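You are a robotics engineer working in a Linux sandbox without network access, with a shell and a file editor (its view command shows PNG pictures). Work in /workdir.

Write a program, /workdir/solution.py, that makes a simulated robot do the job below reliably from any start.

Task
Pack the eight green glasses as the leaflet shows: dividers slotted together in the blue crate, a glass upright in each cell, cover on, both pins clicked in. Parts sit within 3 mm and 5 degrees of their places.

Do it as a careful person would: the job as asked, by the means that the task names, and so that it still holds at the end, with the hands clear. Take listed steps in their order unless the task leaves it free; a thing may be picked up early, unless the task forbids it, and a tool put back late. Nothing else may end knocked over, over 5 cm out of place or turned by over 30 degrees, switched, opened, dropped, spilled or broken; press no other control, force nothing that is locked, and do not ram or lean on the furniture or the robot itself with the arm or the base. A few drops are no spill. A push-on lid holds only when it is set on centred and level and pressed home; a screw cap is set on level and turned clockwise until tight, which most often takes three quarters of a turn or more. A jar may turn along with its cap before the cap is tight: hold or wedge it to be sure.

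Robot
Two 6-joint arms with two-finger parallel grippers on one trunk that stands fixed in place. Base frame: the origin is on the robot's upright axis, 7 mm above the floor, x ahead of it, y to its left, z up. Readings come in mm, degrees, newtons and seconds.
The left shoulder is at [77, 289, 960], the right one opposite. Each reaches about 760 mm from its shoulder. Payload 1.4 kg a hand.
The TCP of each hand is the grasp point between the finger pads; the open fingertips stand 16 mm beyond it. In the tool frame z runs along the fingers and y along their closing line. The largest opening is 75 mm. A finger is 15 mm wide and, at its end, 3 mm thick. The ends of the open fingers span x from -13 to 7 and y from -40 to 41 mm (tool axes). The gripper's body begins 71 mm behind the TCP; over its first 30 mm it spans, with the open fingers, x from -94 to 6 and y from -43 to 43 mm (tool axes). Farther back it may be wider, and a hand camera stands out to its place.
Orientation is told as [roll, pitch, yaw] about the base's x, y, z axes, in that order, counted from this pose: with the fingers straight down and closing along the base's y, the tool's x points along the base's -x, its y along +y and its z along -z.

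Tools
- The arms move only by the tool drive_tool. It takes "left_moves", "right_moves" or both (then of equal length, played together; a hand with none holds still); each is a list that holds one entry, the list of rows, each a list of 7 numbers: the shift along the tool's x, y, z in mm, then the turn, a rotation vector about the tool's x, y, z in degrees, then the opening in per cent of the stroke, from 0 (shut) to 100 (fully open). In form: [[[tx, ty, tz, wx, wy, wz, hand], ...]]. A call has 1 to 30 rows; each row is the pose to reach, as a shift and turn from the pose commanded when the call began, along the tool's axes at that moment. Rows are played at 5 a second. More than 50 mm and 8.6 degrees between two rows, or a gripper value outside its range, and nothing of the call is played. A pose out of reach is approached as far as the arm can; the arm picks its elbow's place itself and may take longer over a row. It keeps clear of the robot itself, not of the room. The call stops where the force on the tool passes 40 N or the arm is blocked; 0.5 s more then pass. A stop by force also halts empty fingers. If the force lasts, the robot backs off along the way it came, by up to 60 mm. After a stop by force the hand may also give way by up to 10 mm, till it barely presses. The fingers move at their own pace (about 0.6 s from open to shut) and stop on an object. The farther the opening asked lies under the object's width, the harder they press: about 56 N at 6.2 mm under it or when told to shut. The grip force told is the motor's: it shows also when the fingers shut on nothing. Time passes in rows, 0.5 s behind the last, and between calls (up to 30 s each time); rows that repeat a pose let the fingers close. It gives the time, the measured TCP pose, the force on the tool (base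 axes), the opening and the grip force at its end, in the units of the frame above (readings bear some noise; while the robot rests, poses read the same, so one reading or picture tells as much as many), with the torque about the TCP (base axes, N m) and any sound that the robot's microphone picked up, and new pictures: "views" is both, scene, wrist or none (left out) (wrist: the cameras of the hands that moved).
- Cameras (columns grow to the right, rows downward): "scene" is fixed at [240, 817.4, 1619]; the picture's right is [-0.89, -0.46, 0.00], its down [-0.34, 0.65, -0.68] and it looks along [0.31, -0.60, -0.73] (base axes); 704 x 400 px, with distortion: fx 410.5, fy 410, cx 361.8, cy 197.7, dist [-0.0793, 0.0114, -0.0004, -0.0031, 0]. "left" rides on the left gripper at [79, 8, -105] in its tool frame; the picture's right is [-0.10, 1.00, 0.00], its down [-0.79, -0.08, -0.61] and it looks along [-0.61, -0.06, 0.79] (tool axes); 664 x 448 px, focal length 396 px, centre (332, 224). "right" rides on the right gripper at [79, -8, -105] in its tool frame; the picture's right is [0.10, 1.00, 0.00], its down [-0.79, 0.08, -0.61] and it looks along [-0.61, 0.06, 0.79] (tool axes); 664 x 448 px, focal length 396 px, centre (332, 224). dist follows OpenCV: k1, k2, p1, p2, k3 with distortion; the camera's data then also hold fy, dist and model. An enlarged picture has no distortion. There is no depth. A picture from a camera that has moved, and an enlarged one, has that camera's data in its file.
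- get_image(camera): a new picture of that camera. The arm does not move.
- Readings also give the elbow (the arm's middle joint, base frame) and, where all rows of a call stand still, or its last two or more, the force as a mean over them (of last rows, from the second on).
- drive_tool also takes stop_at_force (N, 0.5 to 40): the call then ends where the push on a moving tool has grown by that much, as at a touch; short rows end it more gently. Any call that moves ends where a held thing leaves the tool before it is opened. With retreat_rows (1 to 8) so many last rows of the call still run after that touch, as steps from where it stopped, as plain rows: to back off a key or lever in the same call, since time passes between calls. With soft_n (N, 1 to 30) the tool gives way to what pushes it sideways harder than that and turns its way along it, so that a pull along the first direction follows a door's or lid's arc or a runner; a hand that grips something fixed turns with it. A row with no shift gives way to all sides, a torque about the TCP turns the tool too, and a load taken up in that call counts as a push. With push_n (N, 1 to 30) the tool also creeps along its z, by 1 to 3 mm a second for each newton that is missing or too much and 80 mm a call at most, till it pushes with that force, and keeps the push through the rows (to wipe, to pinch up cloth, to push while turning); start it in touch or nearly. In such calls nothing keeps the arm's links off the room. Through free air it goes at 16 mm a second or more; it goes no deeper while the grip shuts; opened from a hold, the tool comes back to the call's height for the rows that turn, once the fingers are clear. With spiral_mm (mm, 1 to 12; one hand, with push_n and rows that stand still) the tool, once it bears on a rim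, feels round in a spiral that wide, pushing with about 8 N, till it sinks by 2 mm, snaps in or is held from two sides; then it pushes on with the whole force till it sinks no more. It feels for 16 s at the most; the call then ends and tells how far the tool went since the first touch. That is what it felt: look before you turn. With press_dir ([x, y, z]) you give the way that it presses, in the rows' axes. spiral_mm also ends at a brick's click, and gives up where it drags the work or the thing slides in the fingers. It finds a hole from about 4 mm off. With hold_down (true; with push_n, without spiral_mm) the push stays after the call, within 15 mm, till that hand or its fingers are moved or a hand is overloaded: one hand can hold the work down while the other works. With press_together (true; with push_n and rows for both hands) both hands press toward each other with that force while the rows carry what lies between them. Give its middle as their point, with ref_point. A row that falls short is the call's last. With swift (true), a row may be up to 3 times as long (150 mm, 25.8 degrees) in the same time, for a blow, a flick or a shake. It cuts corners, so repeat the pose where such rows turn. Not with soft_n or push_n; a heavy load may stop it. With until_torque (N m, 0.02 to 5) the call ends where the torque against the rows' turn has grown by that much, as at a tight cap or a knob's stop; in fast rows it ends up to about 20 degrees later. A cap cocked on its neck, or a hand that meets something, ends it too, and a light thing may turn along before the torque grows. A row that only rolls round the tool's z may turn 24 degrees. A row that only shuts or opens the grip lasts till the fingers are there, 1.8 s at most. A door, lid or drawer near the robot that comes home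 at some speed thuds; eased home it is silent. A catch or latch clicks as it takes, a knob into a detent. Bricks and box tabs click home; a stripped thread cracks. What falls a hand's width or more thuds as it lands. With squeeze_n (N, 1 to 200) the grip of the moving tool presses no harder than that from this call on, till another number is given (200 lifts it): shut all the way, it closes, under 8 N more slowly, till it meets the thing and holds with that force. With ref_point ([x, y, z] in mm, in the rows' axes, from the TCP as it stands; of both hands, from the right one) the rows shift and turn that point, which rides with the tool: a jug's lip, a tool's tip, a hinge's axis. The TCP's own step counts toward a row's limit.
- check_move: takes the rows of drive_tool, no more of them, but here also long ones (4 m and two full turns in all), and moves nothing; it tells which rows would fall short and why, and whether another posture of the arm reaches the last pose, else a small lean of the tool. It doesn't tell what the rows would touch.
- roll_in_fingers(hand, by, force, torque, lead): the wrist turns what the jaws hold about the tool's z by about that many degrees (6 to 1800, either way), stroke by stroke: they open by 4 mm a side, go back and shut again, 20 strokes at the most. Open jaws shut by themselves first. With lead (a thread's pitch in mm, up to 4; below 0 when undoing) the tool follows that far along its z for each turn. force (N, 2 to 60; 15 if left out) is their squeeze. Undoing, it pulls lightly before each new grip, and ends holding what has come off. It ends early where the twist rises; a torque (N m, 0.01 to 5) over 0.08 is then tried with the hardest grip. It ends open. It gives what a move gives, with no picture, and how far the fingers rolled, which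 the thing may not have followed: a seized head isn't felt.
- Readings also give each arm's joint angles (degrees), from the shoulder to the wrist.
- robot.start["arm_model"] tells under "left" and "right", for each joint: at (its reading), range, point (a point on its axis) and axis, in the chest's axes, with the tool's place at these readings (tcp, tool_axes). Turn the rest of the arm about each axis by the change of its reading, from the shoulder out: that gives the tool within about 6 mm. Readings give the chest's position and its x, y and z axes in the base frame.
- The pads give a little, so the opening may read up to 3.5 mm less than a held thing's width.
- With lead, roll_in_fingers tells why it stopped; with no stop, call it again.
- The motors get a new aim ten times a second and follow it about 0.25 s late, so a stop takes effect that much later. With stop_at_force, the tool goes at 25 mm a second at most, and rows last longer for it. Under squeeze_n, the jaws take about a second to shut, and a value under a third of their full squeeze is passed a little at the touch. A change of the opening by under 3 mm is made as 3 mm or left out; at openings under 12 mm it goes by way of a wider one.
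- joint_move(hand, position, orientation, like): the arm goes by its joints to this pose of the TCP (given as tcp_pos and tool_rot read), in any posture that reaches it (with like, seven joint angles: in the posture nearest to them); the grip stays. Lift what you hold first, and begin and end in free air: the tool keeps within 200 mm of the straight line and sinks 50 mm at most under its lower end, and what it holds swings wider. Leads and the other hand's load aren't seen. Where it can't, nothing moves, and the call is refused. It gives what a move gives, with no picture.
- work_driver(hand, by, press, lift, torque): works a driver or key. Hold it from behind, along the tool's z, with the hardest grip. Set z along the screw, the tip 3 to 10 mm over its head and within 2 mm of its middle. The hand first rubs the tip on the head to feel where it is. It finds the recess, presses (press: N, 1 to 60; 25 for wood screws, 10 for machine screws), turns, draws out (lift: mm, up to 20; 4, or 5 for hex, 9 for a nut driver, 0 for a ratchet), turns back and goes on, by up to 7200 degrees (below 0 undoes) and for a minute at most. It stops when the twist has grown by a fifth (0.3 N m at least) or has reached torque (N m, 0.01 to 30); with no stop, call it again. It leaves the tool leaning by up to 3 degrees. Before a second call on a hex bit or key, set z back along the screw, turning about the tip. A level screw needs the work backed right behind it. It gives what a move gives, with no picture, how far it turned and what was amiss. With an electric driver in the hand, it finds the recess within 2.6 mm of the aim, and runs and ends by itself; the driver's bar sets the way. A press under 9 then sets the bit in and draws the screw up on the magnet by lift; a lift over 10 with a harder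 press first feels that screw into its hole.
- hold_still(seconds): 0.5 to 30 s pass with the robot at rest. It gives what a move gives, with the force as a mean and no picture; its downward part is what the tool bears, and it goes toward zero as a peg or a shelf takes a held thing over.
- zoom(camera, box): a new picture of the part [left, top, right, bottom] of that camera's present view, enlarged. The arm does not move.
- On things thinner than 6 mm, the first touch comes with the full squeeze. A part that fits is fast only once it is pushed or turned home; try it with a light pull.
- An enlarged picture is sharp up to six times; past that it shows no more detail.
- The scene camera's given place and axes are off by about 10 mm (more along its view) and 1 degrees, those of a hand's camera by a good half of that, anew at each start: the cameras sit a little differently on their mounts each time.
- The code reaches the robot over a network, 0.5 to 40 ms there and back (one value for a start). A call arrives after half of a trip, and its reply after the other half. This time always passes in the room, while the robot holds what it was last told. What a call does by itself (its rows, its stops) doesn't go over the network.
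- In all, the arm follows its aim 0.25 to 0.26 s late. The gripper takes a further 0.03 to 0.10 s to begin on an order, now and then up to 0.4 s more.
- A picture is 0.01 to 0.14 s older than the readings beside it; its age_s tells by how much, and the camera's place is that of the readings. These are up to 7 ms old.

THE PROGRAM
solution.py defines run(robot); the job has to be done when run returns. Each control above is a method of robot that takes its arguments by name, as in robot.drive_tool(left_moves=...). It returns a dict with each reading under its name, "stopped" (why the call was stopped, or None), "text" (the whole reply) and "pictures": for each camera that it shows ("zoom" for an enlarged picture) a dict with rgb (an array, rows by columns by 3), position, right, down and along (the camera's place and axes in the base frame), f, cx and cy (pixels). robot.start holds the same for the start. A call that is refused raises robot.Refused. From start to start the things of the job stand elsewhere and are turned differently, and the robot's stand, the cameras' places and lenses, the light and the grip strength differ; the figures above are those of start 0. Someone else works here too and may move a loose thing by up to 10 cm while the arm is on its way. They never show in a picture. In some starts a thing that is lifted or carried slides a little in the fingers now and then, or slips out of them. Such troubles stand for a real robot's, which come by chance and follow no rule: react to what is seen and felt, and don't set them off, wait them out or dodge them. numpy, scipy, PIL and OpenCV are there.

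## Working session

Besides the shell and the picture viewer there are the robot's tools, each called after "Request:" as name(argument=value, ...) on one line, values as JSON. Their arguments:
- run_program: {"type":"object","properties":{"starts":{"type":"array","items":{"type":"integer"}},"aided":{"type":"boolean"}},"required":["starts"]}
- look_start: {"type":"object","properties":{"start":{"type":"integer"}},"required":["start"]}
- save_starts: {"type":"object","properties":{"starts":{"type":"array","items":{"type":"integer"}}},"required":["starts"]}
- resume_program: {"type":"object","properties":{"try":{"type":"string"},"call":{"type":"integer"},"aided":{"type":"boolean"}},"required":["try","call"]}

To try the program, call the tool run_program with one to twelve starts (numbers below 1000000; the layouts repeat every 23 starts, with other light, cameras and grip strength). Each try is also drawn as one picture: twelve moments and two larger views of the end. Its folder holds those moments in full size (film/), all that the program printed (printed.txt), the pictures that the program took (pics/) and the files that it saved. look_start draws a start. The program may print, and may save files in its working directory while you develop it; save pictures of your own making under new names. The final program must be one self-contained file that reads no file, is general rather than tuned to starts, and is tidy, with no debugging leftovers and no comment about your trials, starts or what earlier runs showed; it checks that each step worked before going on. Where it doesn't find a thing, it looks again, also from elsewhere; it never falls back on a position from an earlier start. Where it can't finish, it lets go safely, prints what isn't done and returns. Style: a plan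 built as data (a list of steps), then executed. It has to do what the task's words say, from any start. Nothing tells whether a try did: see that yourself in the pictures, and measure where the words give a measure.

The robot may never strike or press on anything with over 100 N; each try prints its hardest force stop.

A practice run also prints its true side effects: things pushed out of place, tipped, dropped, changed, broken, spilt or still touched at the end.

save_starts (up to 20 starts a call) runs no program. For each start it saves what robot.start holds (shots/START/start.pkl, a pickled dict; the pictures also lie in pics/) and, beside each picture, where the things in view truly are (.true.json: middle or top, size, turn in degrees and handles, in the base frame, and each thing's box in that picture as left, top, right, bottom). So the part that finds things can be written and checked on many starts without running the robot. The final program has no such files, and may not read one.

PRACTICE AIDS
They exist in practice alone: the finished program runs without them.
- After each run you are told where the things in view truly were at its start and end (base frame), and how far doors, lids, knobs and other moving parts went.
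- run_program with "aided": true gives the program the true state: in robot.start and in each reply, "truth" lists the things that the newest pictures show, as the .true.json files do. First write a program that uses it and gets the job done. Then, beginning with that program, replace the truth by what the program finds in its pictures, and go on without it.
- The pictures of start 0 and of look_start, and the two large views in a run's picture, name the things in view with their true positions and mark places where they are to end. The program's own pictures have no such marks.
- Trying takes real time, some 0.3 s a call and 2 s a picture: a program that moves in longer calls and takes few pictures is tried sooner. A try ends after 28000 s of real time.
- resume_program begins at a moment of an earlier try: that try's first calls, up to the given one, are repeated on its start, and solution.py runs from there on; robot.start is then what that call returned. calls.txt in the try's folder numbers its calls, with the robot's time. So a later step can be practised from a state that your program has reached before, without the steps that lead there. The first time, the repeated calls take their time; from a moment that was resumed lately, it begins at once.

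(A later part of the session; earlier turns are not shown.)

```bash
cd /workdir && cat src/i_hands.py
```

```text
# ---------------------------------------------------------------- handling

# Where a thing is offered to its seat, one after the other: along the fingers' plane, across it, and turned.
OFFERS = [(0, 0, 0)] * 2 + [sign * np.array(offset) for offset in
                            [(2.5, 0, 0), (0, 2, 0), (2, 2, 0), (2, -2, 0), (5, 0, 0), (0, 0, 0.8), (0, 4.5, 0), (8, 0, 0)]
                            for sign in (0, -1, 1)]
PUSHES = (4, 8, 12, 15, 18, 21, 24, 27, 30, 33, 35)  # N on a pin
SLIDES = [shift(x, 0, z) @ spin(y=pitch) for x, z, pitch in
          [(4, 0, 0), (-4, 0, 0), (8, 0, 0), (-8, 0, 0), (0, 4, 0), (0, 8, 0), (0, -4, 0), (0, 0, 5), (0, 0, -5),
           (0, 0, 10), (0, 0, -10), (0, 4, 5), (0, 4, -5)]]
SWINGS = [spin(y=sign * pitch) for pitch in (16, 23, 32) for sign in (1, -1)]  # a round thing is held at two points only


def raised(tool, height):
    return shift(z=height) @ tool


def backed_off(tool, distance):
    """The pose from which open fingers go straight down over what they are to grip."""
    return pose(distance * unit(UP - tool[2, 1] * tool[:3, 1])) @ tool


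def clicked(arm):
    return 'snap' in arm.heard or 'click' in arm.heard


def skidded(arm, goal):
    return np.hypot(*arm.misses(goal).mean(0)[:2]) > 8


class Packer(Scout):
    """Takes things, carries them and puts them into their seats."""

    def __init__(self, robot):
        super().__init__(robot)
        self.chooser = Chooser(self.bench, list(self.arms.values()))

    def see_held(self, arm, picture):
        """Measures how the thing sits in the fingers."""
        kind = arm.held.kind
        if not arm.holding:
            raise Trouble(f'the {kind.name} has slipped out of the hand')
        shape = self.bench.crate_shape() if kind is CRATE else kind.shape
        found = refit(picture, placed(shape, arm.grasp), arm.tool, 2.5, (1.5, 0.6, 1.5, 1.8, 2, 1.8),
                      SLIDES + SWINGS if kind.round else SLIDES, 0.2)
        if found.share > kind.shares[0] and found.count > 11:
            arm.hold = inverse(arm.tool) @ found.frame @ arm.grasp
            if found.share > kind.shares[1]:
                arm.grasp = arm.hold

    def opening(self, tool, thing, width):
        """An opening that leaves the fingers as much room outside as inside."""
        gap = gaps(self.bench.blocks([thing]), balls_at(tool[None], gripper_balls(width + SPARE)))[0]
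        return width + np.clip(SPARE / 2 + gap, 5, 14)

    def take(self, arm, thing, move):
        """Brings the open fingers down over a thing and grips it."""
        def see_grip(look):
            if not self.see_thing(look, thing, 2.5, 0.3):
                raise Trouble(f'the {kind.name} is not between the fingers')
            return thing.frame @ hold

        kind = thing.kind
        hold, width = kind.holds[move.twin, move.grip], kind.widths[move.grip]
        opening, arm.opening = self.opening(thing.frame @ hold, thing, width), STROKE
        thing.shun(hold)  # until it has worked
        picture = self.bench.peek(arm, backed_off(thing.frame @ hold, 55), thing.hull, kind.aside)
        if not self.see_thing(picture, thing, *((6, 0.55) if thing.looks < 2 else (3, 0.3))):
            raise Trouble(f'the {kind.name} is not where it was')
        arm.opening = opening
        self.bench.travel(arm, backed_off(thing.frame @ hold, 45))
        arm.settle(backed_off(thing.frame @ hold, 30), (opening - width) / 6)
        arm.slide(thing.frame @ hold, 9)
        if np.linalg.norm(difference(arm.tool, thing.frame @ hold)[:3]) > 9:
            raise Trouble(f'the hand does not get down to the {kind.name}')
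        arm.home_in(see_grip, 1.2)
        self.close_on(arm, thing, move)
        thing.qualms, thing.looks = 0.0, 0

    def close_on(self, arm, thing, move):
        """Grips the thing that is between the open fingers."""
        kind, before = thing.kind, arm.tool
        grip, width = kind.grips[move.grip], kind.widths[move.grip]
        for squeeze in (6, 200) if kind.round else (200,):
            arm.grip(0, squeeze_n=squeeze)
            if not max(0.45 * width, width - 4.8) < arm.width < 1.04 * width + 0.9:
                raise Trouble(f'the fingers missed the {kind.name}')
        slip = difference(inverse(grip), inverse(before) @ thing.frame @ kind.twins[move.twin])
        arm.grasp = arm.hold = inverse(grip) @ nudge(slip * [1, 0, 1, 0, 1, 0])
        arm.held, thing.frame, thing.seat = thing, before @ arm.hold, None
        for part in self.bench.packed if kind is CRATE else ():
            part.seat = kind.twins[move.twin] @ part.seat
        self.bench.vacate(thing)

    def lift(self, arm):
        arm.slide(raised(arm.tool, arm.held.kind.lift), 16)
        self.see_held(arm, arm.picture())

    def regrip(self, arm, move):
        """Stands the held divider beside its rack and grips it anew: edge-on, a slide in the fingers hardly shows."""
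        def see_grip(look):  # it may lean on a finger, so the hand follows it only along its length
            seen = refit(look, thing.kind.shape, thing.frame, 5, (4, 1, 0.3, 5, 0.1, 1), SLIDES[:4])
            thing.frame = thing.frame @ shift(difference(thing.frame, seen.frame)[0])
            return thing.frame @ grip

        thing = arm.held
        grip = thing.kind.grips[move.grip]
        frames = np.array([levelled(thing.frame) @ shift(y=y) for y in (-14, 14)])
        frame = frames[gaps(self.bench.blocks([thing]), balls_at(frames @ grip, gripper_balls(12))).argmax()]
        arm.slide(raised(arm.tool, 35))
        self.bench.travel(arm, raised(frame @ grip, thing.kind.lift + 20))
        arm.settle(raised(frame @ grip, 45), 1.5)
        arm.slide(raised(frame @ grip, 5), 6)
        arm.held, rack, thing.frame = None, thing.frame, frame
        arm.grip(9)
        arm.slide(frame @ grip)
        arm.home_in(see_grip, 2.5)
        self.close_on(arm, thing, move._replace(twin=0))
        self.lift(arm)
        thing.frame = rack

    def let_go(self, arm):
        thing = arm.held
        thing.frame, arm.held = arm.tool @ arm.hold, None
        self.bench.set_crate(self.bench.crate.frame)
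        arm.press(0)
        arm.grip(self.opening(arm.tool, thing, arm.width + 1.5))
        arm.slide(backed_off(arm.tool, 50), 16)

    def set_down(self, arm, frame):
        kind = arm.held.kind
        self.bench.travel(arm, raised(frame @ inverse(arm.hold), kind.lift))
        self.see_held(arm, arm.picture())
        arm.settle(raised(frame @ inverse(arm.hold), 20), 1.2, 16)
        arm.slide(raised(frame @ inverse(arm.hold), -6), 5)
        arm.press(2)
        self.let_go(arm)

    def over(self, arm, seat, height, offer=(0, 0, 0)):
        """The tool's pose when what it holds is so high over that seat."""
        frame = self.bench.crate.frame @ shift(z=height) @ seat
        return frame @ shift(*offer[:2]) @ spin(z=offer[2]) @ inverse(arm.hold)

    def height(self, arm, seat):
        """How high the held thing is over its seat."""
        return (inverse(self.bench.crate.frame @ seat) @ arm.tool @ arm.hold)[2, 3]

    def approach(self, arm, seat):
        """Takes the held thing high over its seat, making sure of the crate on the way."""
        kind, crate = arm.held.kind, self.bench.crate
        for _ in range(2):
            picture = self.bench.peek(arm, self.over(arm, seat, kind.lift), apply(crate.frame, CRATE_POINTS))
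            self.see_held(arm, picture)
            if self.see_crate(arm, picture, *((0.8, 0.25) if kind is COVER else (7, 0.55))):
                break
            self.locate_crate(self.use(HANDS[arm.hand == 'left']) if kind is COVER else arm)
            self.use(arm.hand)
        self.bench.travel(arm, self.over(arm, seat, kind.lift))
        arm.settle(self.over(arm, seat, kind.lift - 10), 2.5)

    def align(self, arm, seat, height, offer, within):
        """Sees the held thing and the crate in one picture, and brings the thing to that height over its seat."""
        def see_both(picture):
            self.see_held(arm, picture)
            if arm.held.kind is not COVER and not self.see_crate(arm, picture, 2, 0.4) and height > 1:
                raise Trouble('the crate is not where it was')
            return self.over(arm, seat, height, offer)

        arm.home_in(see_both, within)

    def lower(self, arm, seat, height, offer):
        """Lowers the held thing gently to that height over its seat; tells whether it got there."""
        for _ in range(2):  # a stretched arm trails far behind at first
            arm.slide(self.over(arm, seat, height, offer), 7)
            if self.height(arm, seat) < height + 8:
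                return True
        return False

    def rock(self, arm, seat, offer):
        """Rocks a divider that has turned in the fingers and jams between the crate's walls; tells whether it sank."""
        hold = arm.hold
        heights = -arm.misses(self.over(arm, seat, 0, offer))[:, 2]
        if heights.max() > 35 or np.ptp(heights) > 5:  # it rests on the rim
            return False
        for pitch in (-3, 3, -6, 0):
            arm.hold = hold @ spin(y=pitch * np.sign(inverse(hold)[0, 3]))
            arm.slide(self.over(arm, seat, 0, offer), 7)
            if self.height(arm, seat) < 10:
                return True
        return False

    def offer(self, arm, seat, offer):
        """Lowers the held thing gently into the mouth of its seat; tells whether it went in."""
        kind = arm.held.kind
        for height in (kind.entry + 6, kind.entry - 14, 10)[:3 if kind.entry > 20 else 1]:
            if not (self.lower(arm, seat, height, offer) or kind in (LONG, SHORT) and self.rock(arm, seat, offer)):
                return False
            if height > kind.entry:
                self.align(arm, seat, kind.entry + 4, offer, 1.5 if kind is GLASS else 0.8)
        if kind is GLASS:  # nothing guides it to the middle of its cell
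            self.align(arm, seat, 0.7, (0.9, 0, 0), 0.6)
        elif kind is PIN:  # pressed this far, it stands firmly enough for the last push
            arm.slide(self.over(arm, seat, 0, offer), 7)
            for force in PUSHES[:3]:
                arm.press(force, self.over(arm, seat, 0, offer))
                if skidded(arm, self.over(arm, seat, 0, offer)) and not clicked(arm):
                    return False
                if self.height(arm, seat) < 3:  # snapping home while it is gripped, it would jolt the glasses
                    break
        else:
            arm.slide(self.over(arm, seat, -3, offer), 7)
            arm.press(4)
        return self.height(arm, seat) < {GLASS: 7, COVER: 3, PIN: 6}.get(kind, 14) or clicked(arm)

    def insert(self, arm, seat, move):
        """Offers the held thing to its seat till it goes in, and leaves it there."""
        thing, arm.heard, in_place = arm.held, '', False
        for count, offer in enumerate(OFFERS[:8] if thing.kind is GLASS else OFFERS):
            try:
                if count > 1 and not any(offer) and thing.kind in (LONG, SHORT) and not self.bench.strays(thing.kind):
                    self.regrip(arm, move)
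                if not (any(offer) and in_place):
                    self.approach(arm, seat)
                if self.offer(arm, seat, offer):
                    break
                in_place = True
            except Trouble:
                in_place = False
                if not arm.holding:
                    raise
            arm.slide(raised(arm.tool, max(thing.kind.entry + 8 - self.height(arm, seat), 8)))
        else:
            thing.qualms = 3.0 * (np.arange(len(thing.kind.grips)) == move.grip)
            raise Trouble(f'the {thing.kind.name} does not go into its seat')
        self.leave_in(arm, seat)

    def leave_in(self, arm, seat):
        """Lets go of a thing in its seat and checks how it sits."""
        thing = arm.held
        self.let_go(arm)
        thing.seat, thing.clicked = seat, clicked(arm)
        self.bench.set_crate(self.bench.crate.frame)
        self.confirm(arm, thing)

    def ease_cover_down(self):
        """Wiggles a cover that is pinned at one end and has sprung onto the crate's rim at the other."""
        self.search(COVER)
        cover, seat = self.chooser.next_of(COVER)
        move, _ = self.chooser.route(cover, cover.frame)
        arm = self.use(HANDS[move.arm])
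        self.take(arm, cover, move)
        seat = facing(seat, inverse(self.bench.crate.frame) @ cover.frame)
        with contextlib.suppress(Trouble):
            for x, y, _ in [*ring([(0, 5)]), (0, 0, 0)]:
                arm.slide(self.over(arm, seat, -2, (x, y, 0)), 4)
        self.leave_in(arm, seat)

    def click_in(self, pin):
        """Presses with the shut fingertips on the head of a pin that stands in its hole, till it clicks."""
        def see_head(look):
            if not self.see_crate(arm, look, 2, 0.3):
                raise Trouble('the crate is not where it was')
            return raised(pose(askew) @ pin.frame @ touch, 13)

        bench = self.bench
        which, touch = self.chooser.push(pin)
        arm = self.use(HANDS[which])
        arm.opening = STROKE
        picture = bench.peek(arm, raised(pin.frame @ touch, 45), np.r_[pin.hull, apply(bench.crate.frame, CRATE_POINTS)])
        if not self.see_crate(arm, picture, 7):
            picture = self.locate_crate(arm)
        askew = (self.confirm(arm, pin, picture) - pin.frame)[:3] @ [0, 0, PIN_LENGTH, 1] * [1, 1, 0]
        askew -= np.clip(askew, -1.5, 1.5)
        arm.opening, arm.heard = 0, ''
        bench.travel(arm, raised(pose(askew) @ pin.frame @ touch, 30))
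        arm.slide(raised(pose(askew) @ pin.frame @ touch, 16))
        arm.home_in(see_head, 0.8)
        arm.slide(pose(askew) @ pin.frame @ touch, 5)
        with contextlib.suppress(Trouble):  # as the pin snaps home, the hand may be stopped
            for force in PUSHES:
                arm.press(force, pin.frame @ touch)
                if clicked(arm) or force > 8 and skidded(arm, pin.frame @ touch):
                    break
            arm.press(4)
        pin.clicked = clicked(arm)
        arm.slide(raised(arm.tool, 40))

    def rake(self, arm, glass):
        """Rolls a glass that lies too far off to be gripped toward the arm, under the shut fingers."""
        x, y, _ = glass.middle - ARM_FOOT[arm.hand]
        top = pose(glass.middle + UP * GLASS_RADIUS) @ spin(z=math.degrees(math.atan2(y, x)))
        slant = grips([(0, 0)], [72])[0] @ spin(z=70)
        overlap = max((reach for reach in range(8, 22, 2) if arm.reach(top @ shift(reach - 15) @ slant)[1] > 3), default=0)
        if not overlap:
            raise Trouble('a glass has rolled out of reach')
        arm.opening = 0
        self.bench.travel(arm, top @ shift(-50, 0, 35) @ slant)
        arm.settle(top @ shift(overlap - 15, 0, 18) @ slant, 2)
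        arm.slide(top @ shift(overlap - 15, 0, -2) @ slant, 5)
        arm.slide(top @ shift(-40, 0, 0) @ slant, 10)
        arm.slide(top @ shift(-60, 0, 50) @ slant)
        self.bench.lose(glass, glass.frame)

    def carry(self, kind):
        """Brings one thing of this kind into a seat, if need be by way of stopovers at which it is gripped anew."""
        bench = self.bench
        thing, seat = self.chooser.next_of(kind)
        for _ in range(4):
            goal = bench.crate.frame @ seat
            if thing.seat is None and not self.inspect(self.use(self.chooser.likely_hand(thing, goal)), thing):
                break
            if kind is GLASS and tilt(thing.frame) > 45 and self.chooser.strains(kind, thing.frame).min() >= NEVER:
                self.rake(self.busy, thing)
                break
            move, frame = self.chooser.route(thing, goal)
            arm = self.use(HANDS[move.arm])
            if kind is COVER:  # it will veil the crate, so that is measured beforehand
                tool = raised(goal @ kind.holds[move.goal_twin, move.grip], kind.lift)
                if not self.see_crate(arm, bench.peek(arm, tool, apply(bench.crate.frame, CRATE_POINTS)), 7):
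                    self.locate_crate(arm)
                    break
            self.take(arm, thing, move)
            self.lift(arm)
            if frame is goal:
                self.insert(arm, seat @ kind.twins[move.goal_twin], move)
                break
            self.set_down(arm, frame @ kind.twins[move.goal_twin])

    def move_crate(self):
        """Moves the crate, while it is still light, to where it is easier to pack; tells whether that was needed."""
        bench = self.bench
        better = not any(thing.kind is GLASS for thing in bench.packed) and self.chooser.crate_move()
        if better:
            move, frame = better
            arm = self.use(HANDS[move.arm])
            before = bench.crate.frame
            self.locate_crate(arm)
            if np.linalg.norm(difference(before, bench.crate.frame)) < 8:
                self.take(arm, bench.crate, move)
                self.lift(arm)
                self.set_down(arm, frame @ CRATE.twins[move.goal_twin])
                self.locate_crate(arm)
        return bool(better)

    def fill(self, kind):
        """One more step toward having a thing in each seat of its kind; tells whether all are seen to be there."""
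        bench = self.bench
        proud = [pin for pin in bench.packed if pin.kind is PIN and not pin.clicked]
        if kind is PIN and bench.vacant(COVER):
            self.ease_cover_down()
        elif proud:
            self.click_in(proud[0])
            self.confirm(self.busy, *bench.of(COVER))
        elif bench.vacant(kind):
            self.search(kind)
            if not self.move_crate():
                self.carry(kind)
        else:
            picture = self.locate_crate(self.busy)
            for thing in bench.of(kind) if kind.round else ():
                self.confirm(self.busy, thing, picture)
            return not bench.vacant(kind)
        return False

    def recover(self):
        """Frees the working hand after a mishap: what it still holds goes back to where it was taken from."""
        arm = self.busy
        if arm is None:
            return
        if not arm.holding:
            if arm.held:
                self.bench.lose(arm.held, arm.tool @ arm.hold)
                self.robot.hold_still(seconds=4)
            arm.held = None
            arm.grip(min(max(arm.width + 6, 12), STROKE))
        if arm.tool[2, 3] < self.bench.table + 150:
            arm.slide(raised(arm.tool, 45))
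        if arm.held:
            self.set_down(arm, arm.held.frame)

    def clear_hands(self):
        if self.busy and self.busy.held:
            self.recover()
        for arm in self.arms.values():
            self.rest(arm)
        return True
```

```bash
cd /workdir && cat src/_head.py src/b_things.py src/j_run.py src/h_scene.py
```

```text
"""Packs eight glasses: dividers into the crate, a glass into each cell, cover on, both pins in."""
import contextlib
import copy
import itertools
import math
from collections import namedtuple
from dataclasses import dataclass
from functools import lru_cache

import cv2
import numpy as np
from scipy import ndimage
from scipy.optimize import linear_sum_assignment
from scipy.spatial.transform import Rotation

# ---------------------------------------------------------------- kinds of things

SPARE = 7.0  # how much wider than the thing the fingers open where room is short


def grips(places, leans):
    """Tool poses on a thing: at these (x, z) places, closing along its y and leaning camera-down about that line."""
    return np.array([shift(x, 0, z) @ spin(y=-lean) @ pose(axes=FINGERS_DOWN) for x, z in places for lean in leans])


def bite(tools, depth):
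    """The same grips, drawn back till the fingertips reach `depth` under each place."""
    lowest = (tools[:, 2, :3] @ FINGER_BACK.T).min(1)
    return np.array([tool @ shift(z=(depth + low) / -tool[2, 2]) for tool, low in zip(tools, lowest)])


def ring(levels, count=8):
    return np.concatenate([circle(UP * z, radius, 1, ANY, count).points for z, radius in levels])


def lattice(low, high, step=34.0):
    return np.array(list(itertools.product(*(np.linspace(a, b, 1 + math.ceil((b - a) / step))
                                             for a, b in zip(low, high)))))


@dataclass(eq=False)
class Kind:
    """What a sort of thing looks like, how much room it takes and how it is handled."""
    name: str
    count: int
    shape: object
    bulk: list
    colour: str
    grips: object = ()
    widths: object = 0.0  # between the fingers, for each grip
    qualms: object = 0.0  # how much worse than the best each grip is
    weight: float = 0.0
    entry: float = 0.0  # how far over its seat it meets the seat's rim
    lift: float = 0.0  # how far it goes straight up and down
    aside: float = 0.0  # how far from its plane a camera has to be to see it well
    play: tuple = (2.5, 2.5, 1, 0.7, 0.7, 0.7)  # how it can be shifted and turned in its seat
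    perches: tuple = ()  # how it can be stuck over its seat
    leeway: float = 2.3  # how far it may be seen off its seat before it is put in anew
    shares: tuple = (0.45, 0.85)  # of its edges that must show in the hand for it to be seen, and to be seen well
    round: bool = False
    seated: object = None  # what shows of it in its seat, where that is not all of it
    opaque: object = None  # the corners of what can't be seen through, where that is not all of it

    def __post_init__(self):
        self.hull = np.concatenate([ring([(low[2], high[0]), (high[2], high[0])], 12) if self.round
                                    else lattice(low, high) for low, high in self.bulk])
        self.opaque = self.hull if self.opaque is None else self.opaque
        self.seated = self.seated or self.shape
        self.middle = (self.hull.min(0) + self.hull.max(0)) / 2
        self.twins = np.array([spin(z=angle) for angle in range(0, 360, 10 if self.round else 180)])
        self.holds = self.twins[:, None] @ np.reshape(self.grips, (-1, 4, 4))
        self.widths, self.qualms = (np.broadcast_to(values, len(self.grips)) for values in (self.widths, self.qualms))

    def centred(self, frame):
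        """What shows of a thing that is turned like this frame, as a shape about its middle."""
        return placed(GLASS_PATCH if self is GLASS and tilt(frame) > 35 else self.shape, pose(-self.middle))


def divider(name, count, half, slots, slots_up, offsets):
    places = [(x, DIVIDER_HEIGHT - 8) for x in offsets]
    deep, shallow = (bite(grips(places, range(-30, 41, 5)), depth) for depth in (14, 8))
    tools = np.r_[deep, shallow]
    qualms = 0.2 * (tools[:, 0, 3] / 30) ** 2 + np.repeat([0, 0.7], len(deep))
    return Kind(name, count, divider_shape(half, slots, slots_up), [box(half, 1.5, 0, DIVIDER_HEIGHT)], 'yellow', tools,
                widths=3, qualms=qualms, weight=half / 300, entry=CRATE_TOP - FLOOR, lift=66, aside=64,
                play=(0.3, 0.6, 3, 0.1, 2, 0.4), perches=[shift(z=height) for height in (5, 12, 20, 28)],
                seated=divider_top(half))


def round_grips(depth, *groups):
    """Grips, widths and qualms from groups of them; the fingertips reach `depth` beyond the thing's axis."""
    rows = ((tool @ shift(1.3, 0, depth - 16), *rest) for tools, *rest in groups for tool in tools)
    return map(np.array, zip(*rows))


def endwise(length, off_axis):
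    return [shift(z=length / 2) @ spin(x=way) @ shift(z=-off_axis) for way in (90, -90)], length


ACROSS = (75, 90, 105, -75, -90, -105)
GLASS_GRIPS = round_grips(
    12.5, (grips([(0, GLASS_HEIGHT - 8)], range(-55, 81, 5)), 48.5, 0),
    # for a glass that has fallen over:
    (grips([(0, 20)], ACROSS), 46, 2), (grips([(0, 46)], ACROSS), 48, 2),
    (grips([(0, 12)], (130, 139, 150, -130)), 45.4, 2), (*endwise(GLASS_HEIGHT, 16), 3),
    (grips([(-5, 3)], (138,)), 45, 8), (grips([(5, 63)], (-38,)), 48.5, 8))
PIN_GRIPS = round_grips(
    6.5, (grips([(0, 29)], (15, 30, 40, 46, 50, 55, 60, 125, -125, *ACROSS)), 21, 0),
    (grips([(0, 39)], (-56, -62, -68)), 21, 0), (grips([(0, 39)], (-45, -50)), 21, 0.5),
    (grips([(0, 29)], (0, -15)), 21, 0.8),  # the head hides the tip from the camera
    # for a pin that lies hemmed in or stands on its head:
    (grips([(0, 19), (0, 39)], ACROSS), 20.5, 1.5), (*endwise(PIN_LENGTH, 0), 2),
    (grips([(0, 7)], (*ACROSS[3:], 125, 135, -135, -145)), 7.9, 2))
PIN_TOUCHES = np.concatenate([  # the shut fingers' lowest corner bears on the middle of the head
    grips([(0, PIN_LENGTH)], [lean]) @ shift(-np.clip(lean / 2, -5, 5), 0, -16) for lean in range(-35, 56, 5)])

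LONG = divider('long divider', 1, LONG_HALF, (PITCH, 0, -PITCH), True, (-38, -28, 26, 36))
SHORT = divider('short divider', 3, SHORT_HALF, (0,), False, (-36, -28, -20))
GLASS = Kind('glass', 8, glass_shape, [box(GLASS_RADIUS, GLASS_RADIUS, 0, GLASS_HEIGHT)], 'green', *GLASS_GRIPS,
             weight=1.6, entry=CRATE_TOP - FLOOR, lift=85, play=(4, 4, 0.2, 0.2, 0.2, 0.01), round=True,
             leeway=1.9, shares=(0.6, 0.6), seated=lambda eye: GLASS_RIM)
COVER = Kind('cover', 1, cover_shape(),
             [box(COVER_LENGTH, COVER_WIDTH, 0, COVER_HEIGHT), box(CRATE_LENGTH, TAB_WIDTH, 0, TAB),
              box(HANDLE_LENGTH, 7, COVER_HEIGHT, HANDLE_TOP)], 'blue',
             bite(grips([(0, HANDLE_TOP - 10)], range(-30, 46, 5)), 9),
             widths=14, weight=2.0, entry=CRATE_TOP - LEDGE, lift=55, play=(3, 3, 3, 2, 2, 1),
             perches=[shift(z=10)] + [shift(z=5) @ spin(2 * x, y) for x, y, _ in ring([(0, 2.1)], 4)],
             opaque=corners(*box(HANDLE_LENGTH, 7, COVER_HEIGHT, HANDLE_TOP)))
PIN = Kind('pin', 2, Turned(PIN_PROFILE, RED), [box(10.5, 10.5, PIN_SHAFT, PIN_LENGTH), box(4, 4, 0, PIN_SHAFT)],
           'red', *PIN_GRIPS, weight=0.1, entry=PIN_SHAFT, lift=62, play=(1, 1, 4, 3, 3, 0.01),
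           perches=[shift(z=5), shift(z=10)] + [shift(z=9) @ pose(axes=turn(lean)) for lean in ring([(0, 13)])],
           round=True, seated=Turned(PIN_PROFILE[3:], RED))
PIN_HEAD = Kind('pin', 0, PIN.shape, PIN.bulk, 'red', PIN_TOUCHES, widths=-SPARE, lift=30, round=True)
CRATE = Kind('crate', 1, EMPTY_CRATE, [box(CRATE_BODY, CRATE_WIDTH, 0, FLOOR), *EMPTY_CRATE.blocks], 'blue',
             shift(y=(INNER_WIDTH + CRATE_WIDTH) / 2) @ bite(grips([(-40, 38), (24, 38)], range(-20, 41, 10)), 24),
             widths=10.5, weight=4.4, lift=25)
HOLDER = Kind('pin holder', 1, holder_shape(), [box(*HOLDER_SIZE[:2], 0, HOLDER_SIZE[2])], 'white')
SEATS = {  # where the parts go, in the crate's frame
    LONG: [shift(z=FLOOR)],
    SHORT: [shift(k * PITCH, 0, FLOOR) @ spin(z=90) for k in (-1, 0, 1)],
    GLASS: [shift(x, y, FLOOR) for x in (-96, -32, 32, 96) for y in (-30, 30)],
    COVER: [shift(z=LEDGE)],
    PIN: [shift(x, 0, LEDGE + TAB - PIN_SHAFT) for x in (-HOLE, HOLE)],
}


class Thing:
    def __init__(self, kind, frame):
        if kind.round:
            frame = frame @ spin(z=math.degrees(math.atan2(frame[2, 1], frame[2, 0])))  # its y is level
        self.kind, self.frame = kind, frame
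        self.seat = None  # its pose in the crate's frame, once it is there
        self.leeway = kind.leeway
        self.clicked = False
        self.looks = 0  # each close look at it is from another side
        self.qualms = 0.0  # about the ways of taking it that have failed

    @property
    def middle(self):
        return apply(self.frame, self.kind.middle)

    @property
    def hull(self):
        return apply(self.frame, self.kind.hull)

    def best_side(self, place):
        """The direction from which it is best seen by an arm that stands at this place."""
        return UP + self.frame[:3, 1] * np.sign(self.frame[:3, 1] @ (place - self.middle)) * self.kind.aside / 120

    def shun(self, hold):
        alike = np.linalg.norm((self.kind.holds - hold) * [1, 1, 1, 0.04], axis=(2, 3)) < 0.7
        self.qualms = self.qualms + 1.5 * alike

    def is_at(self, other):
        return self.kind is other.kind and np.linalg.norm(self.middle - other.middle) < 18

    def is_in(self, seat):
        return self.seat is not None and np.allclose(self.seat[:3, 3], seat[:3, 3])

    def contains(self, point):
        size = np.maximum(self.kind.hull.max(0) - self.kind.middle, 14) * 1.1
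        return (abs(apply(inverse(self.frame), point) - self.kind.middle) < size).all()


# ---------------------------------------------------------------- the plan
# Each step is repeated until it tells that it is done.

PLAN = [
    ('calibrate the arms', Packer.get_ready),
    ('find the parts', Packer.survey),
    ('slot the long divider into the crate', Packer.fill, LONG),
    ('slot the short dividers onto it', Packer.fill, SHORT),
    ('stand a glass in each cell', Packer.fill, GLASS),
    ('put the cover on', Packer.fill, COVER),
    ('click both pins in', Packer.fill, PIN),
    ('take the hands away', Packer.clear_hands),
]


def perform(packer, action, *arguments):
    """Tells whether the step got done."""
    mishaps = 0
    for _ in range(36):
        try:
            if mishaps:
                packer.recover()
            if action(packer, *arguments):
                return True
            mishaps = 0
        except Exception as trouble:  # whatever it is, the hand is freed and the step is tried again
            print(trouble)
            mishaps += 1
            if mishaps == 6:
                break
    return False


def run(robot):
    packer = Packer(robot)
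    for number, (_, *step) in enumerate(PLAN):
        if not perform(packer, *step):
            undone = PLAN[number:-1] if perform(packer, Packer.clear_hands) else PLAN[number:]
            print('Not done:', '; '.join(name for name, *_ in undone) or 'nothing')
            return

# ---------------------------------------------------------------- getting to know the scene

CRATE_POINTS = np.array([(x, y, LEDGE) for x in np.linspace(-1, 1, 7) * CRATE_LENGTH for y in (-CRATE_WIDTH, CRATE_WIDTH)])
SIDES = np.array([(0, 0, 0), (-0.35, 0, 0), (0.2, 0.3, 0), (0.2, -0.3, 0)])
SURVEY = [(340, 0), (560, 0), (560, 220), (340, 220), (320, 440), (540, 440)]
REST = {'left': (75, 5, 100, 75, 0), 'right': (-75, 5, 100, 75, 0)}


class Scout:
    """Keeps the bench up to date with the hands' cameras."""

    def __init__(self, robot):
        self.robot = robot
        self.arms = {hand: Arm(robot, hand) for hand in HANDS}
        self.bench = Bench()
        self.busy = None

    def use(self, hand):
        """The arm that works next; the other one goes to rest."""
        arm = self.arms[hand]
        if self.busy not in (None, arm):
            self.rest(self.busy)
        self.busy = arm
        return arm

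    def rest(self, arm):
        roll = math.copysign(90, arm.joints[5]) if arm.held else 0  # held crosswise, a load clears the shoulder
        self.bench.travel(arm, arm.tool_at(np.array([*REST[arm.hand], roll])))
        self.busy = None

    def wake(self):
        for arm in self.arms.values():
            arm.relax()
            self.rest(arm)

    def search_crate(self, arm, near=None):
        spots = [(450, 0), (450, 220), (450, -220), (350, 0), (560, 0), (400, 400), (400, -400)]
        for x, y in ([] if near is None else [near[:2, 3]]) + spots:
            picture = self.bench.look(arm, apply(shift(x, y, self.bench.table) @ spin(z=90), CRATE_POINTS), (430,))
            found = find_crate(picture, self.bench.table, self.bench.crate_shape(), 6)
            if found:
                return picture, found
        raise Trouble('the crate is not to be seen')

    def calibrate(self, arm, near=None):
        """Looks at the crate from many sides to learn where this hand and its camera truly are."""
        picture, found = self.search_crate(arm, near)
        fingers, sightings, visited, refused = False, [], [], 0
        for _ in range(30):
            if found:
                seen = inverse(picture.eye) @ found.frame
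                fingers = fingers or arm.find_fingers()
                crate = levelled(found.frame)
            if found and fingers:
                sightings.append(arm.sighting(seen, found.spread))
                crate, misses = arm.calibrate(sightings)
                if len(sightings) > 5 and misses.max() > 9:
                    del sightings[misses.argmax()]
                    refused += 1
                    if refused % 3 == 0:  # the crate has been moved meanwhile
                        sightings, crate = [], levelled(found.frame)
                elif len(sightings) == 10:
                    return crate
            visited.append(arm.joints)
            tools, joints, share, _ = self.bench.views(arm, apply(crate, CRATE_POINTS), (250, 310, 380),
                                                       leans=(0, 15, 30, 42))
            novelty = np.min([np.linalg.norm((joints - old) * [2, 1, 0.7, 1, 1, 0.4], axis=1) for old in visited], 0)
            merit = novelty + 150 * np.minimum(share, 0.85) - 0.25 * abs(joints - arm.joints).max(1)
            self.bench.travel(arm, tools[merit.argmax()])
            picture = arm.picture()
            found = fit([picture], EMPTY_CRATE, crate, (8, 8, 8, 2, 2, 2), (8, 5, 3.5, 2.5, 2.5))
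            if found.share < 0.8:
                found = find_crate(picture, crate[2, 3], EMPTY_CRATE, 4)
        raise Trouble(f'the {arm.hand} arm could not be calibrated')

    def get_ready(self):
        """Calibrates both arms and gives them one room, in which they see the crate at the same place."""
        self.wake()
        crates = {}
        for hand in HANDS:
            crates[hand] = self.calibrate(self.use(hand), crates.get('left'))
        for hand in HANDS * 2:
            now = facing(levelled(self.search_crate(self.use(hand), crates[hand])[1].frame), crates[hand])
            if np.hypot(*(apply(now, CRATE_POINTS) - apply(crates[hand], CRATE_POINTS)).T[:2]).max() < 6:
                break
            crates[hand] = now
        place = (crates['left'][:3, 3] + crates['right'][:3, 3]) / 2
        crate = pose(place, crates['left'][:3, :3]) @ spin(z=wrap(heading(crates['right']) - heading(crates['left']), 180) / 2)
        for hand, arm in self.arms.items():
            arm.room = facing(crate, crates[hand]) @ inverse(crates[hand])
        self.bench.table, self.bench.things = place[2], [Thing(CRATE, crate)]
        self.bench.unseen(place[0] + 40)
        return True

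    def sweep(self, hand, height, spots):
        """Pictures of this hand's side of the bench; a spot is how far ahead, and how far beside the crate."""
        arm = self.use(hand)
        arm.grip(0)
        for ahead, beside in spots:
            middle = (ahead, self.bench.crate.frame[1, 3] + beside * np.sign(ARM_FOOT[hand][1]), self.bench.table)
            points = lattice(*box(0.3 * height, 0.3 * height, 0, 0), 50) + middle
            if len(self.bench.views(arm, points, (height,), pixel=(0, -55))[0]):
                yield self.bench.look(arm, points, (height,), pixel=(0, -55))

    def survey(self):
        bench = self.bench
        albums = [list(self.sweep(hand, 440, SURVEY)) for hand in HANDS]
        for kind in FINDERS:
            bench.things += find(kind, albums[0] + albums[1], bench.table, bench.things)[:kind.count]
        for kind in (LONG, SHORT, COVER, GLASS):
            self.search(kind)
        bench.map_table(albums)
        return True

    def search(self, kind):
        """Looks where a thing fell, then all over the bench from nearer and nearer, till none of its kind is missing."""
        def looks():
            if kind in bench.fallen:
                points = lattice(*box(90, 90, 0, 0), 45) + [*bench.fallen[kind][:2], bench.table + 30]
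                arm = self.use(nearest_hand(bench.fallen[kind]))
                arm.opening = STROKE
                yield from (bench.look(arm, points, (330, 380), UP + side) for side in SIDES)
            for height, hand in itertools.product((380, 290), HANDS[::-1] if kind.round else HANDS):
                yield from self.sweep(hand, height, [(ahead, beside + height - 380) for beside in range(0, 700, 170)
                                                     for ahead in (260, 440, 620)[::1 if beside % 340 else -1]])

        bench = self.bench
        for picture in looks() if bench.missing(kind) else ():
            self.review(picture, kind)
            if not bench.missing(kind):
                break

    def review(self, picture, kind, focus=None):
        """Updates the loose things of a kind from a picture, which may have been aimed at one of them."""
        bench, unseen, new = self.bench, self.bench.loose(kind), []
        for found in find(kind, [picture], bench.table, [thing for thing in bench.things if thing not in unseen]):
            same = [thing for thing in unseen if thing.is_at(found)]
            if not same:
                new.append(found)
                continue
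            unseen.remove(same[0])
            if same[0] is focus or picture.sees(found.hull).mean() > 0.9:
                same[0].frame = found.frame
        for found in new:
            moved = [thing for thing in unseen if thing is not focus and np.linalg.norm(thing.middle - found.middle) < 130]
            if moved and not bench.missing(kind) and picture.sees(found.hull).mean() > 0.7:
                gone = max(moved, key=lambda thing: picture.sees(thing.hull).mean())
                unseen.remove(gone)
                bench.things.remove(gone)
            if bench.missing(kind):
                bench.things.append(found)
        if kind in bench.fallen and bench.missing(kind):
            rest = picture.without([thing.hull for thing in bench.things if FINDERS.get(thing.kind) is FINDERS[kind]])
            bench.things += find(kind, [rest], bench.table, bench.things, find_fallen)[:1]

    def inspect(self, arm, thing):
        """Looks closely at a loose thing and at what lies around it; tells whether it is still there."""
        bench, kind, arm.opening = self.bench, thing.kind, STROKE
        distance = 190 + 0.4 * np.ptp(kind.hull[:, 0])
        for side in np.roll(SIDES, -thing.looks, 0)[:3]:
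            picture = bench.look(arm, thing.hull, (distance, distance + 50), thing.best_side(ARM_FOOT[arm.hand]) + side)
            thing.looks += 1
            if any(map(thing.is_at, find(kind, [picture], bench.table))) or self.see_thing(picture, thing, 6, 0.7):
                break
        else:
            bench.lose(thing, thing.frame)
        for other in FINDERS:
            if any(gaps(blocks_of(other, near.frame), as_balls(thing.hull)[None])[0] < 110
                   for near in bench.loose(other)) or (other, kind) == (HOLDER, PIN):
                self.review(picture, other, thing)
        return thing in bench.things

    def see_thing(self, picture, thing, slack, least=0.55):
        """Updates a thing's pose from a picture; tells whether it is within `slack` mm of where it was."""
        kind = thing.kind
        if kind is CRATE or thing.seat is not None:
            return self.see_crate(self.busy, picture, slack, least)
        centre = pose(kind.middle)
        turns = [1.2, 1.2, 0.01] if kind.round else [0.2, 0.1, 0.4]
        aside = ring([(0, 1.4 * slack), (0, 2.4 * slack)]) @ picture.eye[:3, :3].T @ thing.frame[:3, :3]
        jumps = [pose(spot) for spot in aside] + [shift(x) for x in (-9, -5, 5, 9) if slack > 4]
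        found = refit(picture, kind.centred(thing.frame), thing.frame @ centre, slack,
                      np.array([1, 1, 1, *turns]) * slack / 2, jumps, 0.08 if slack > 4 else 0.2)
        if found.share < least or found.count < 30 * least:
            return False
        thing.frame = found.frame @ inverse(centre)
        return True

    def see_crate(self, arm, picture, slack, least=0.55):
        """Updates the crate's pose from a picture; tells whether it is within `slack` mm of where it was."""
        hulls = [apply(arm.tool @ arm.hold, arm.held.kind.opaque)] if arm.held else []
        jumps = [pose(spot) for spot in ring([(0, min(2 * slack, 9))]) if slack > 1]
        found = refit(picture.without(hulls), self.bench.crate_shape(), self.bench.crate.frame, slack,
                      np.array([1, 1, 1, 0.2, 0.2, 0.3]) * slack / 2, jumps)
        if found.share < least or found.count < 45 * least:
            return False
        self.bench.set_crate(found.frame)
        return True

    def locate_crate(self, arm):
        """Finds the crate anew, wherever it may be; gives the picture that shows it."""
        crate = self.bench.crate
        picture = self.bench.look(arm, apply(crate.frame, CRATE_POINTS), (290, 350))
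        if not self.see_crate(arm, picture, 10, 0.7):
            picture, found = self.search_crate(arm, crate.frame)
            self.bench.set_crate(found.frame)
        return picture

    def seat_seen(self, picture, thing):
        """Where the picture shows a packed thing, in the crate's frame, or None."""
        kind, crate = thing.kind, self.bench.crate.frame
        found = refit(picture, kind.seated, thing.frame, 5, kind.play, kind.perches)
        if found.share < 0.5 or found.count < (22 if kind is GLASS else 10):
            return None
        if kind is COVER:
            crate = shift(z=self.bench.table - crate[2, 3]) @ levelled(crate)
            crate = refit(picture, CRATE_FLANGES, crate, 4, (2, 2, 1, 0.4, 0.4, 0.7)).frame
        return inverse(crate) @ found.frame

    def confirm(self, arm, thing, picture=None):
        """Gives the frame in which a packed thing is seen. If it sits amiss, that is noted; if it is not seen, it is lost."""
        def looks():
            yield from [picture] if picture else []
            for side in SIDES:
                arm.opening = STROKE
                look = self.bench.look(arm, thing.hull, (250, 300), thing.best_side(ARM_FOOT[arm.hand]) + side)
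                yield look if self.see_crate(arm, look, 7) else self.locate_crate(arm)

        seen, amiss = None, False
        for look in looks():
            seen = self.seat_seen(look, thing)
            if seen is not None:
                miss = np.linalg.norm(difference(thing.seat, seen).reshape(2, 3), axis=1).max()
                amiss = thing.kind is not PIN and miss > thing.leeway
                if look is not picture or not amiss:
                    break
        if seen is None:
            self.bench.lose(thing, thing.frame)
            raise Trouble(f'the {thing.kind.name} does not show in its seat')
        if amiss:
            thing.seat, thing.frame = seen, self.bench.crate.frame @ seen
        thing.leeway += 0.2
        return self.bench.crate.frame @ seen
```

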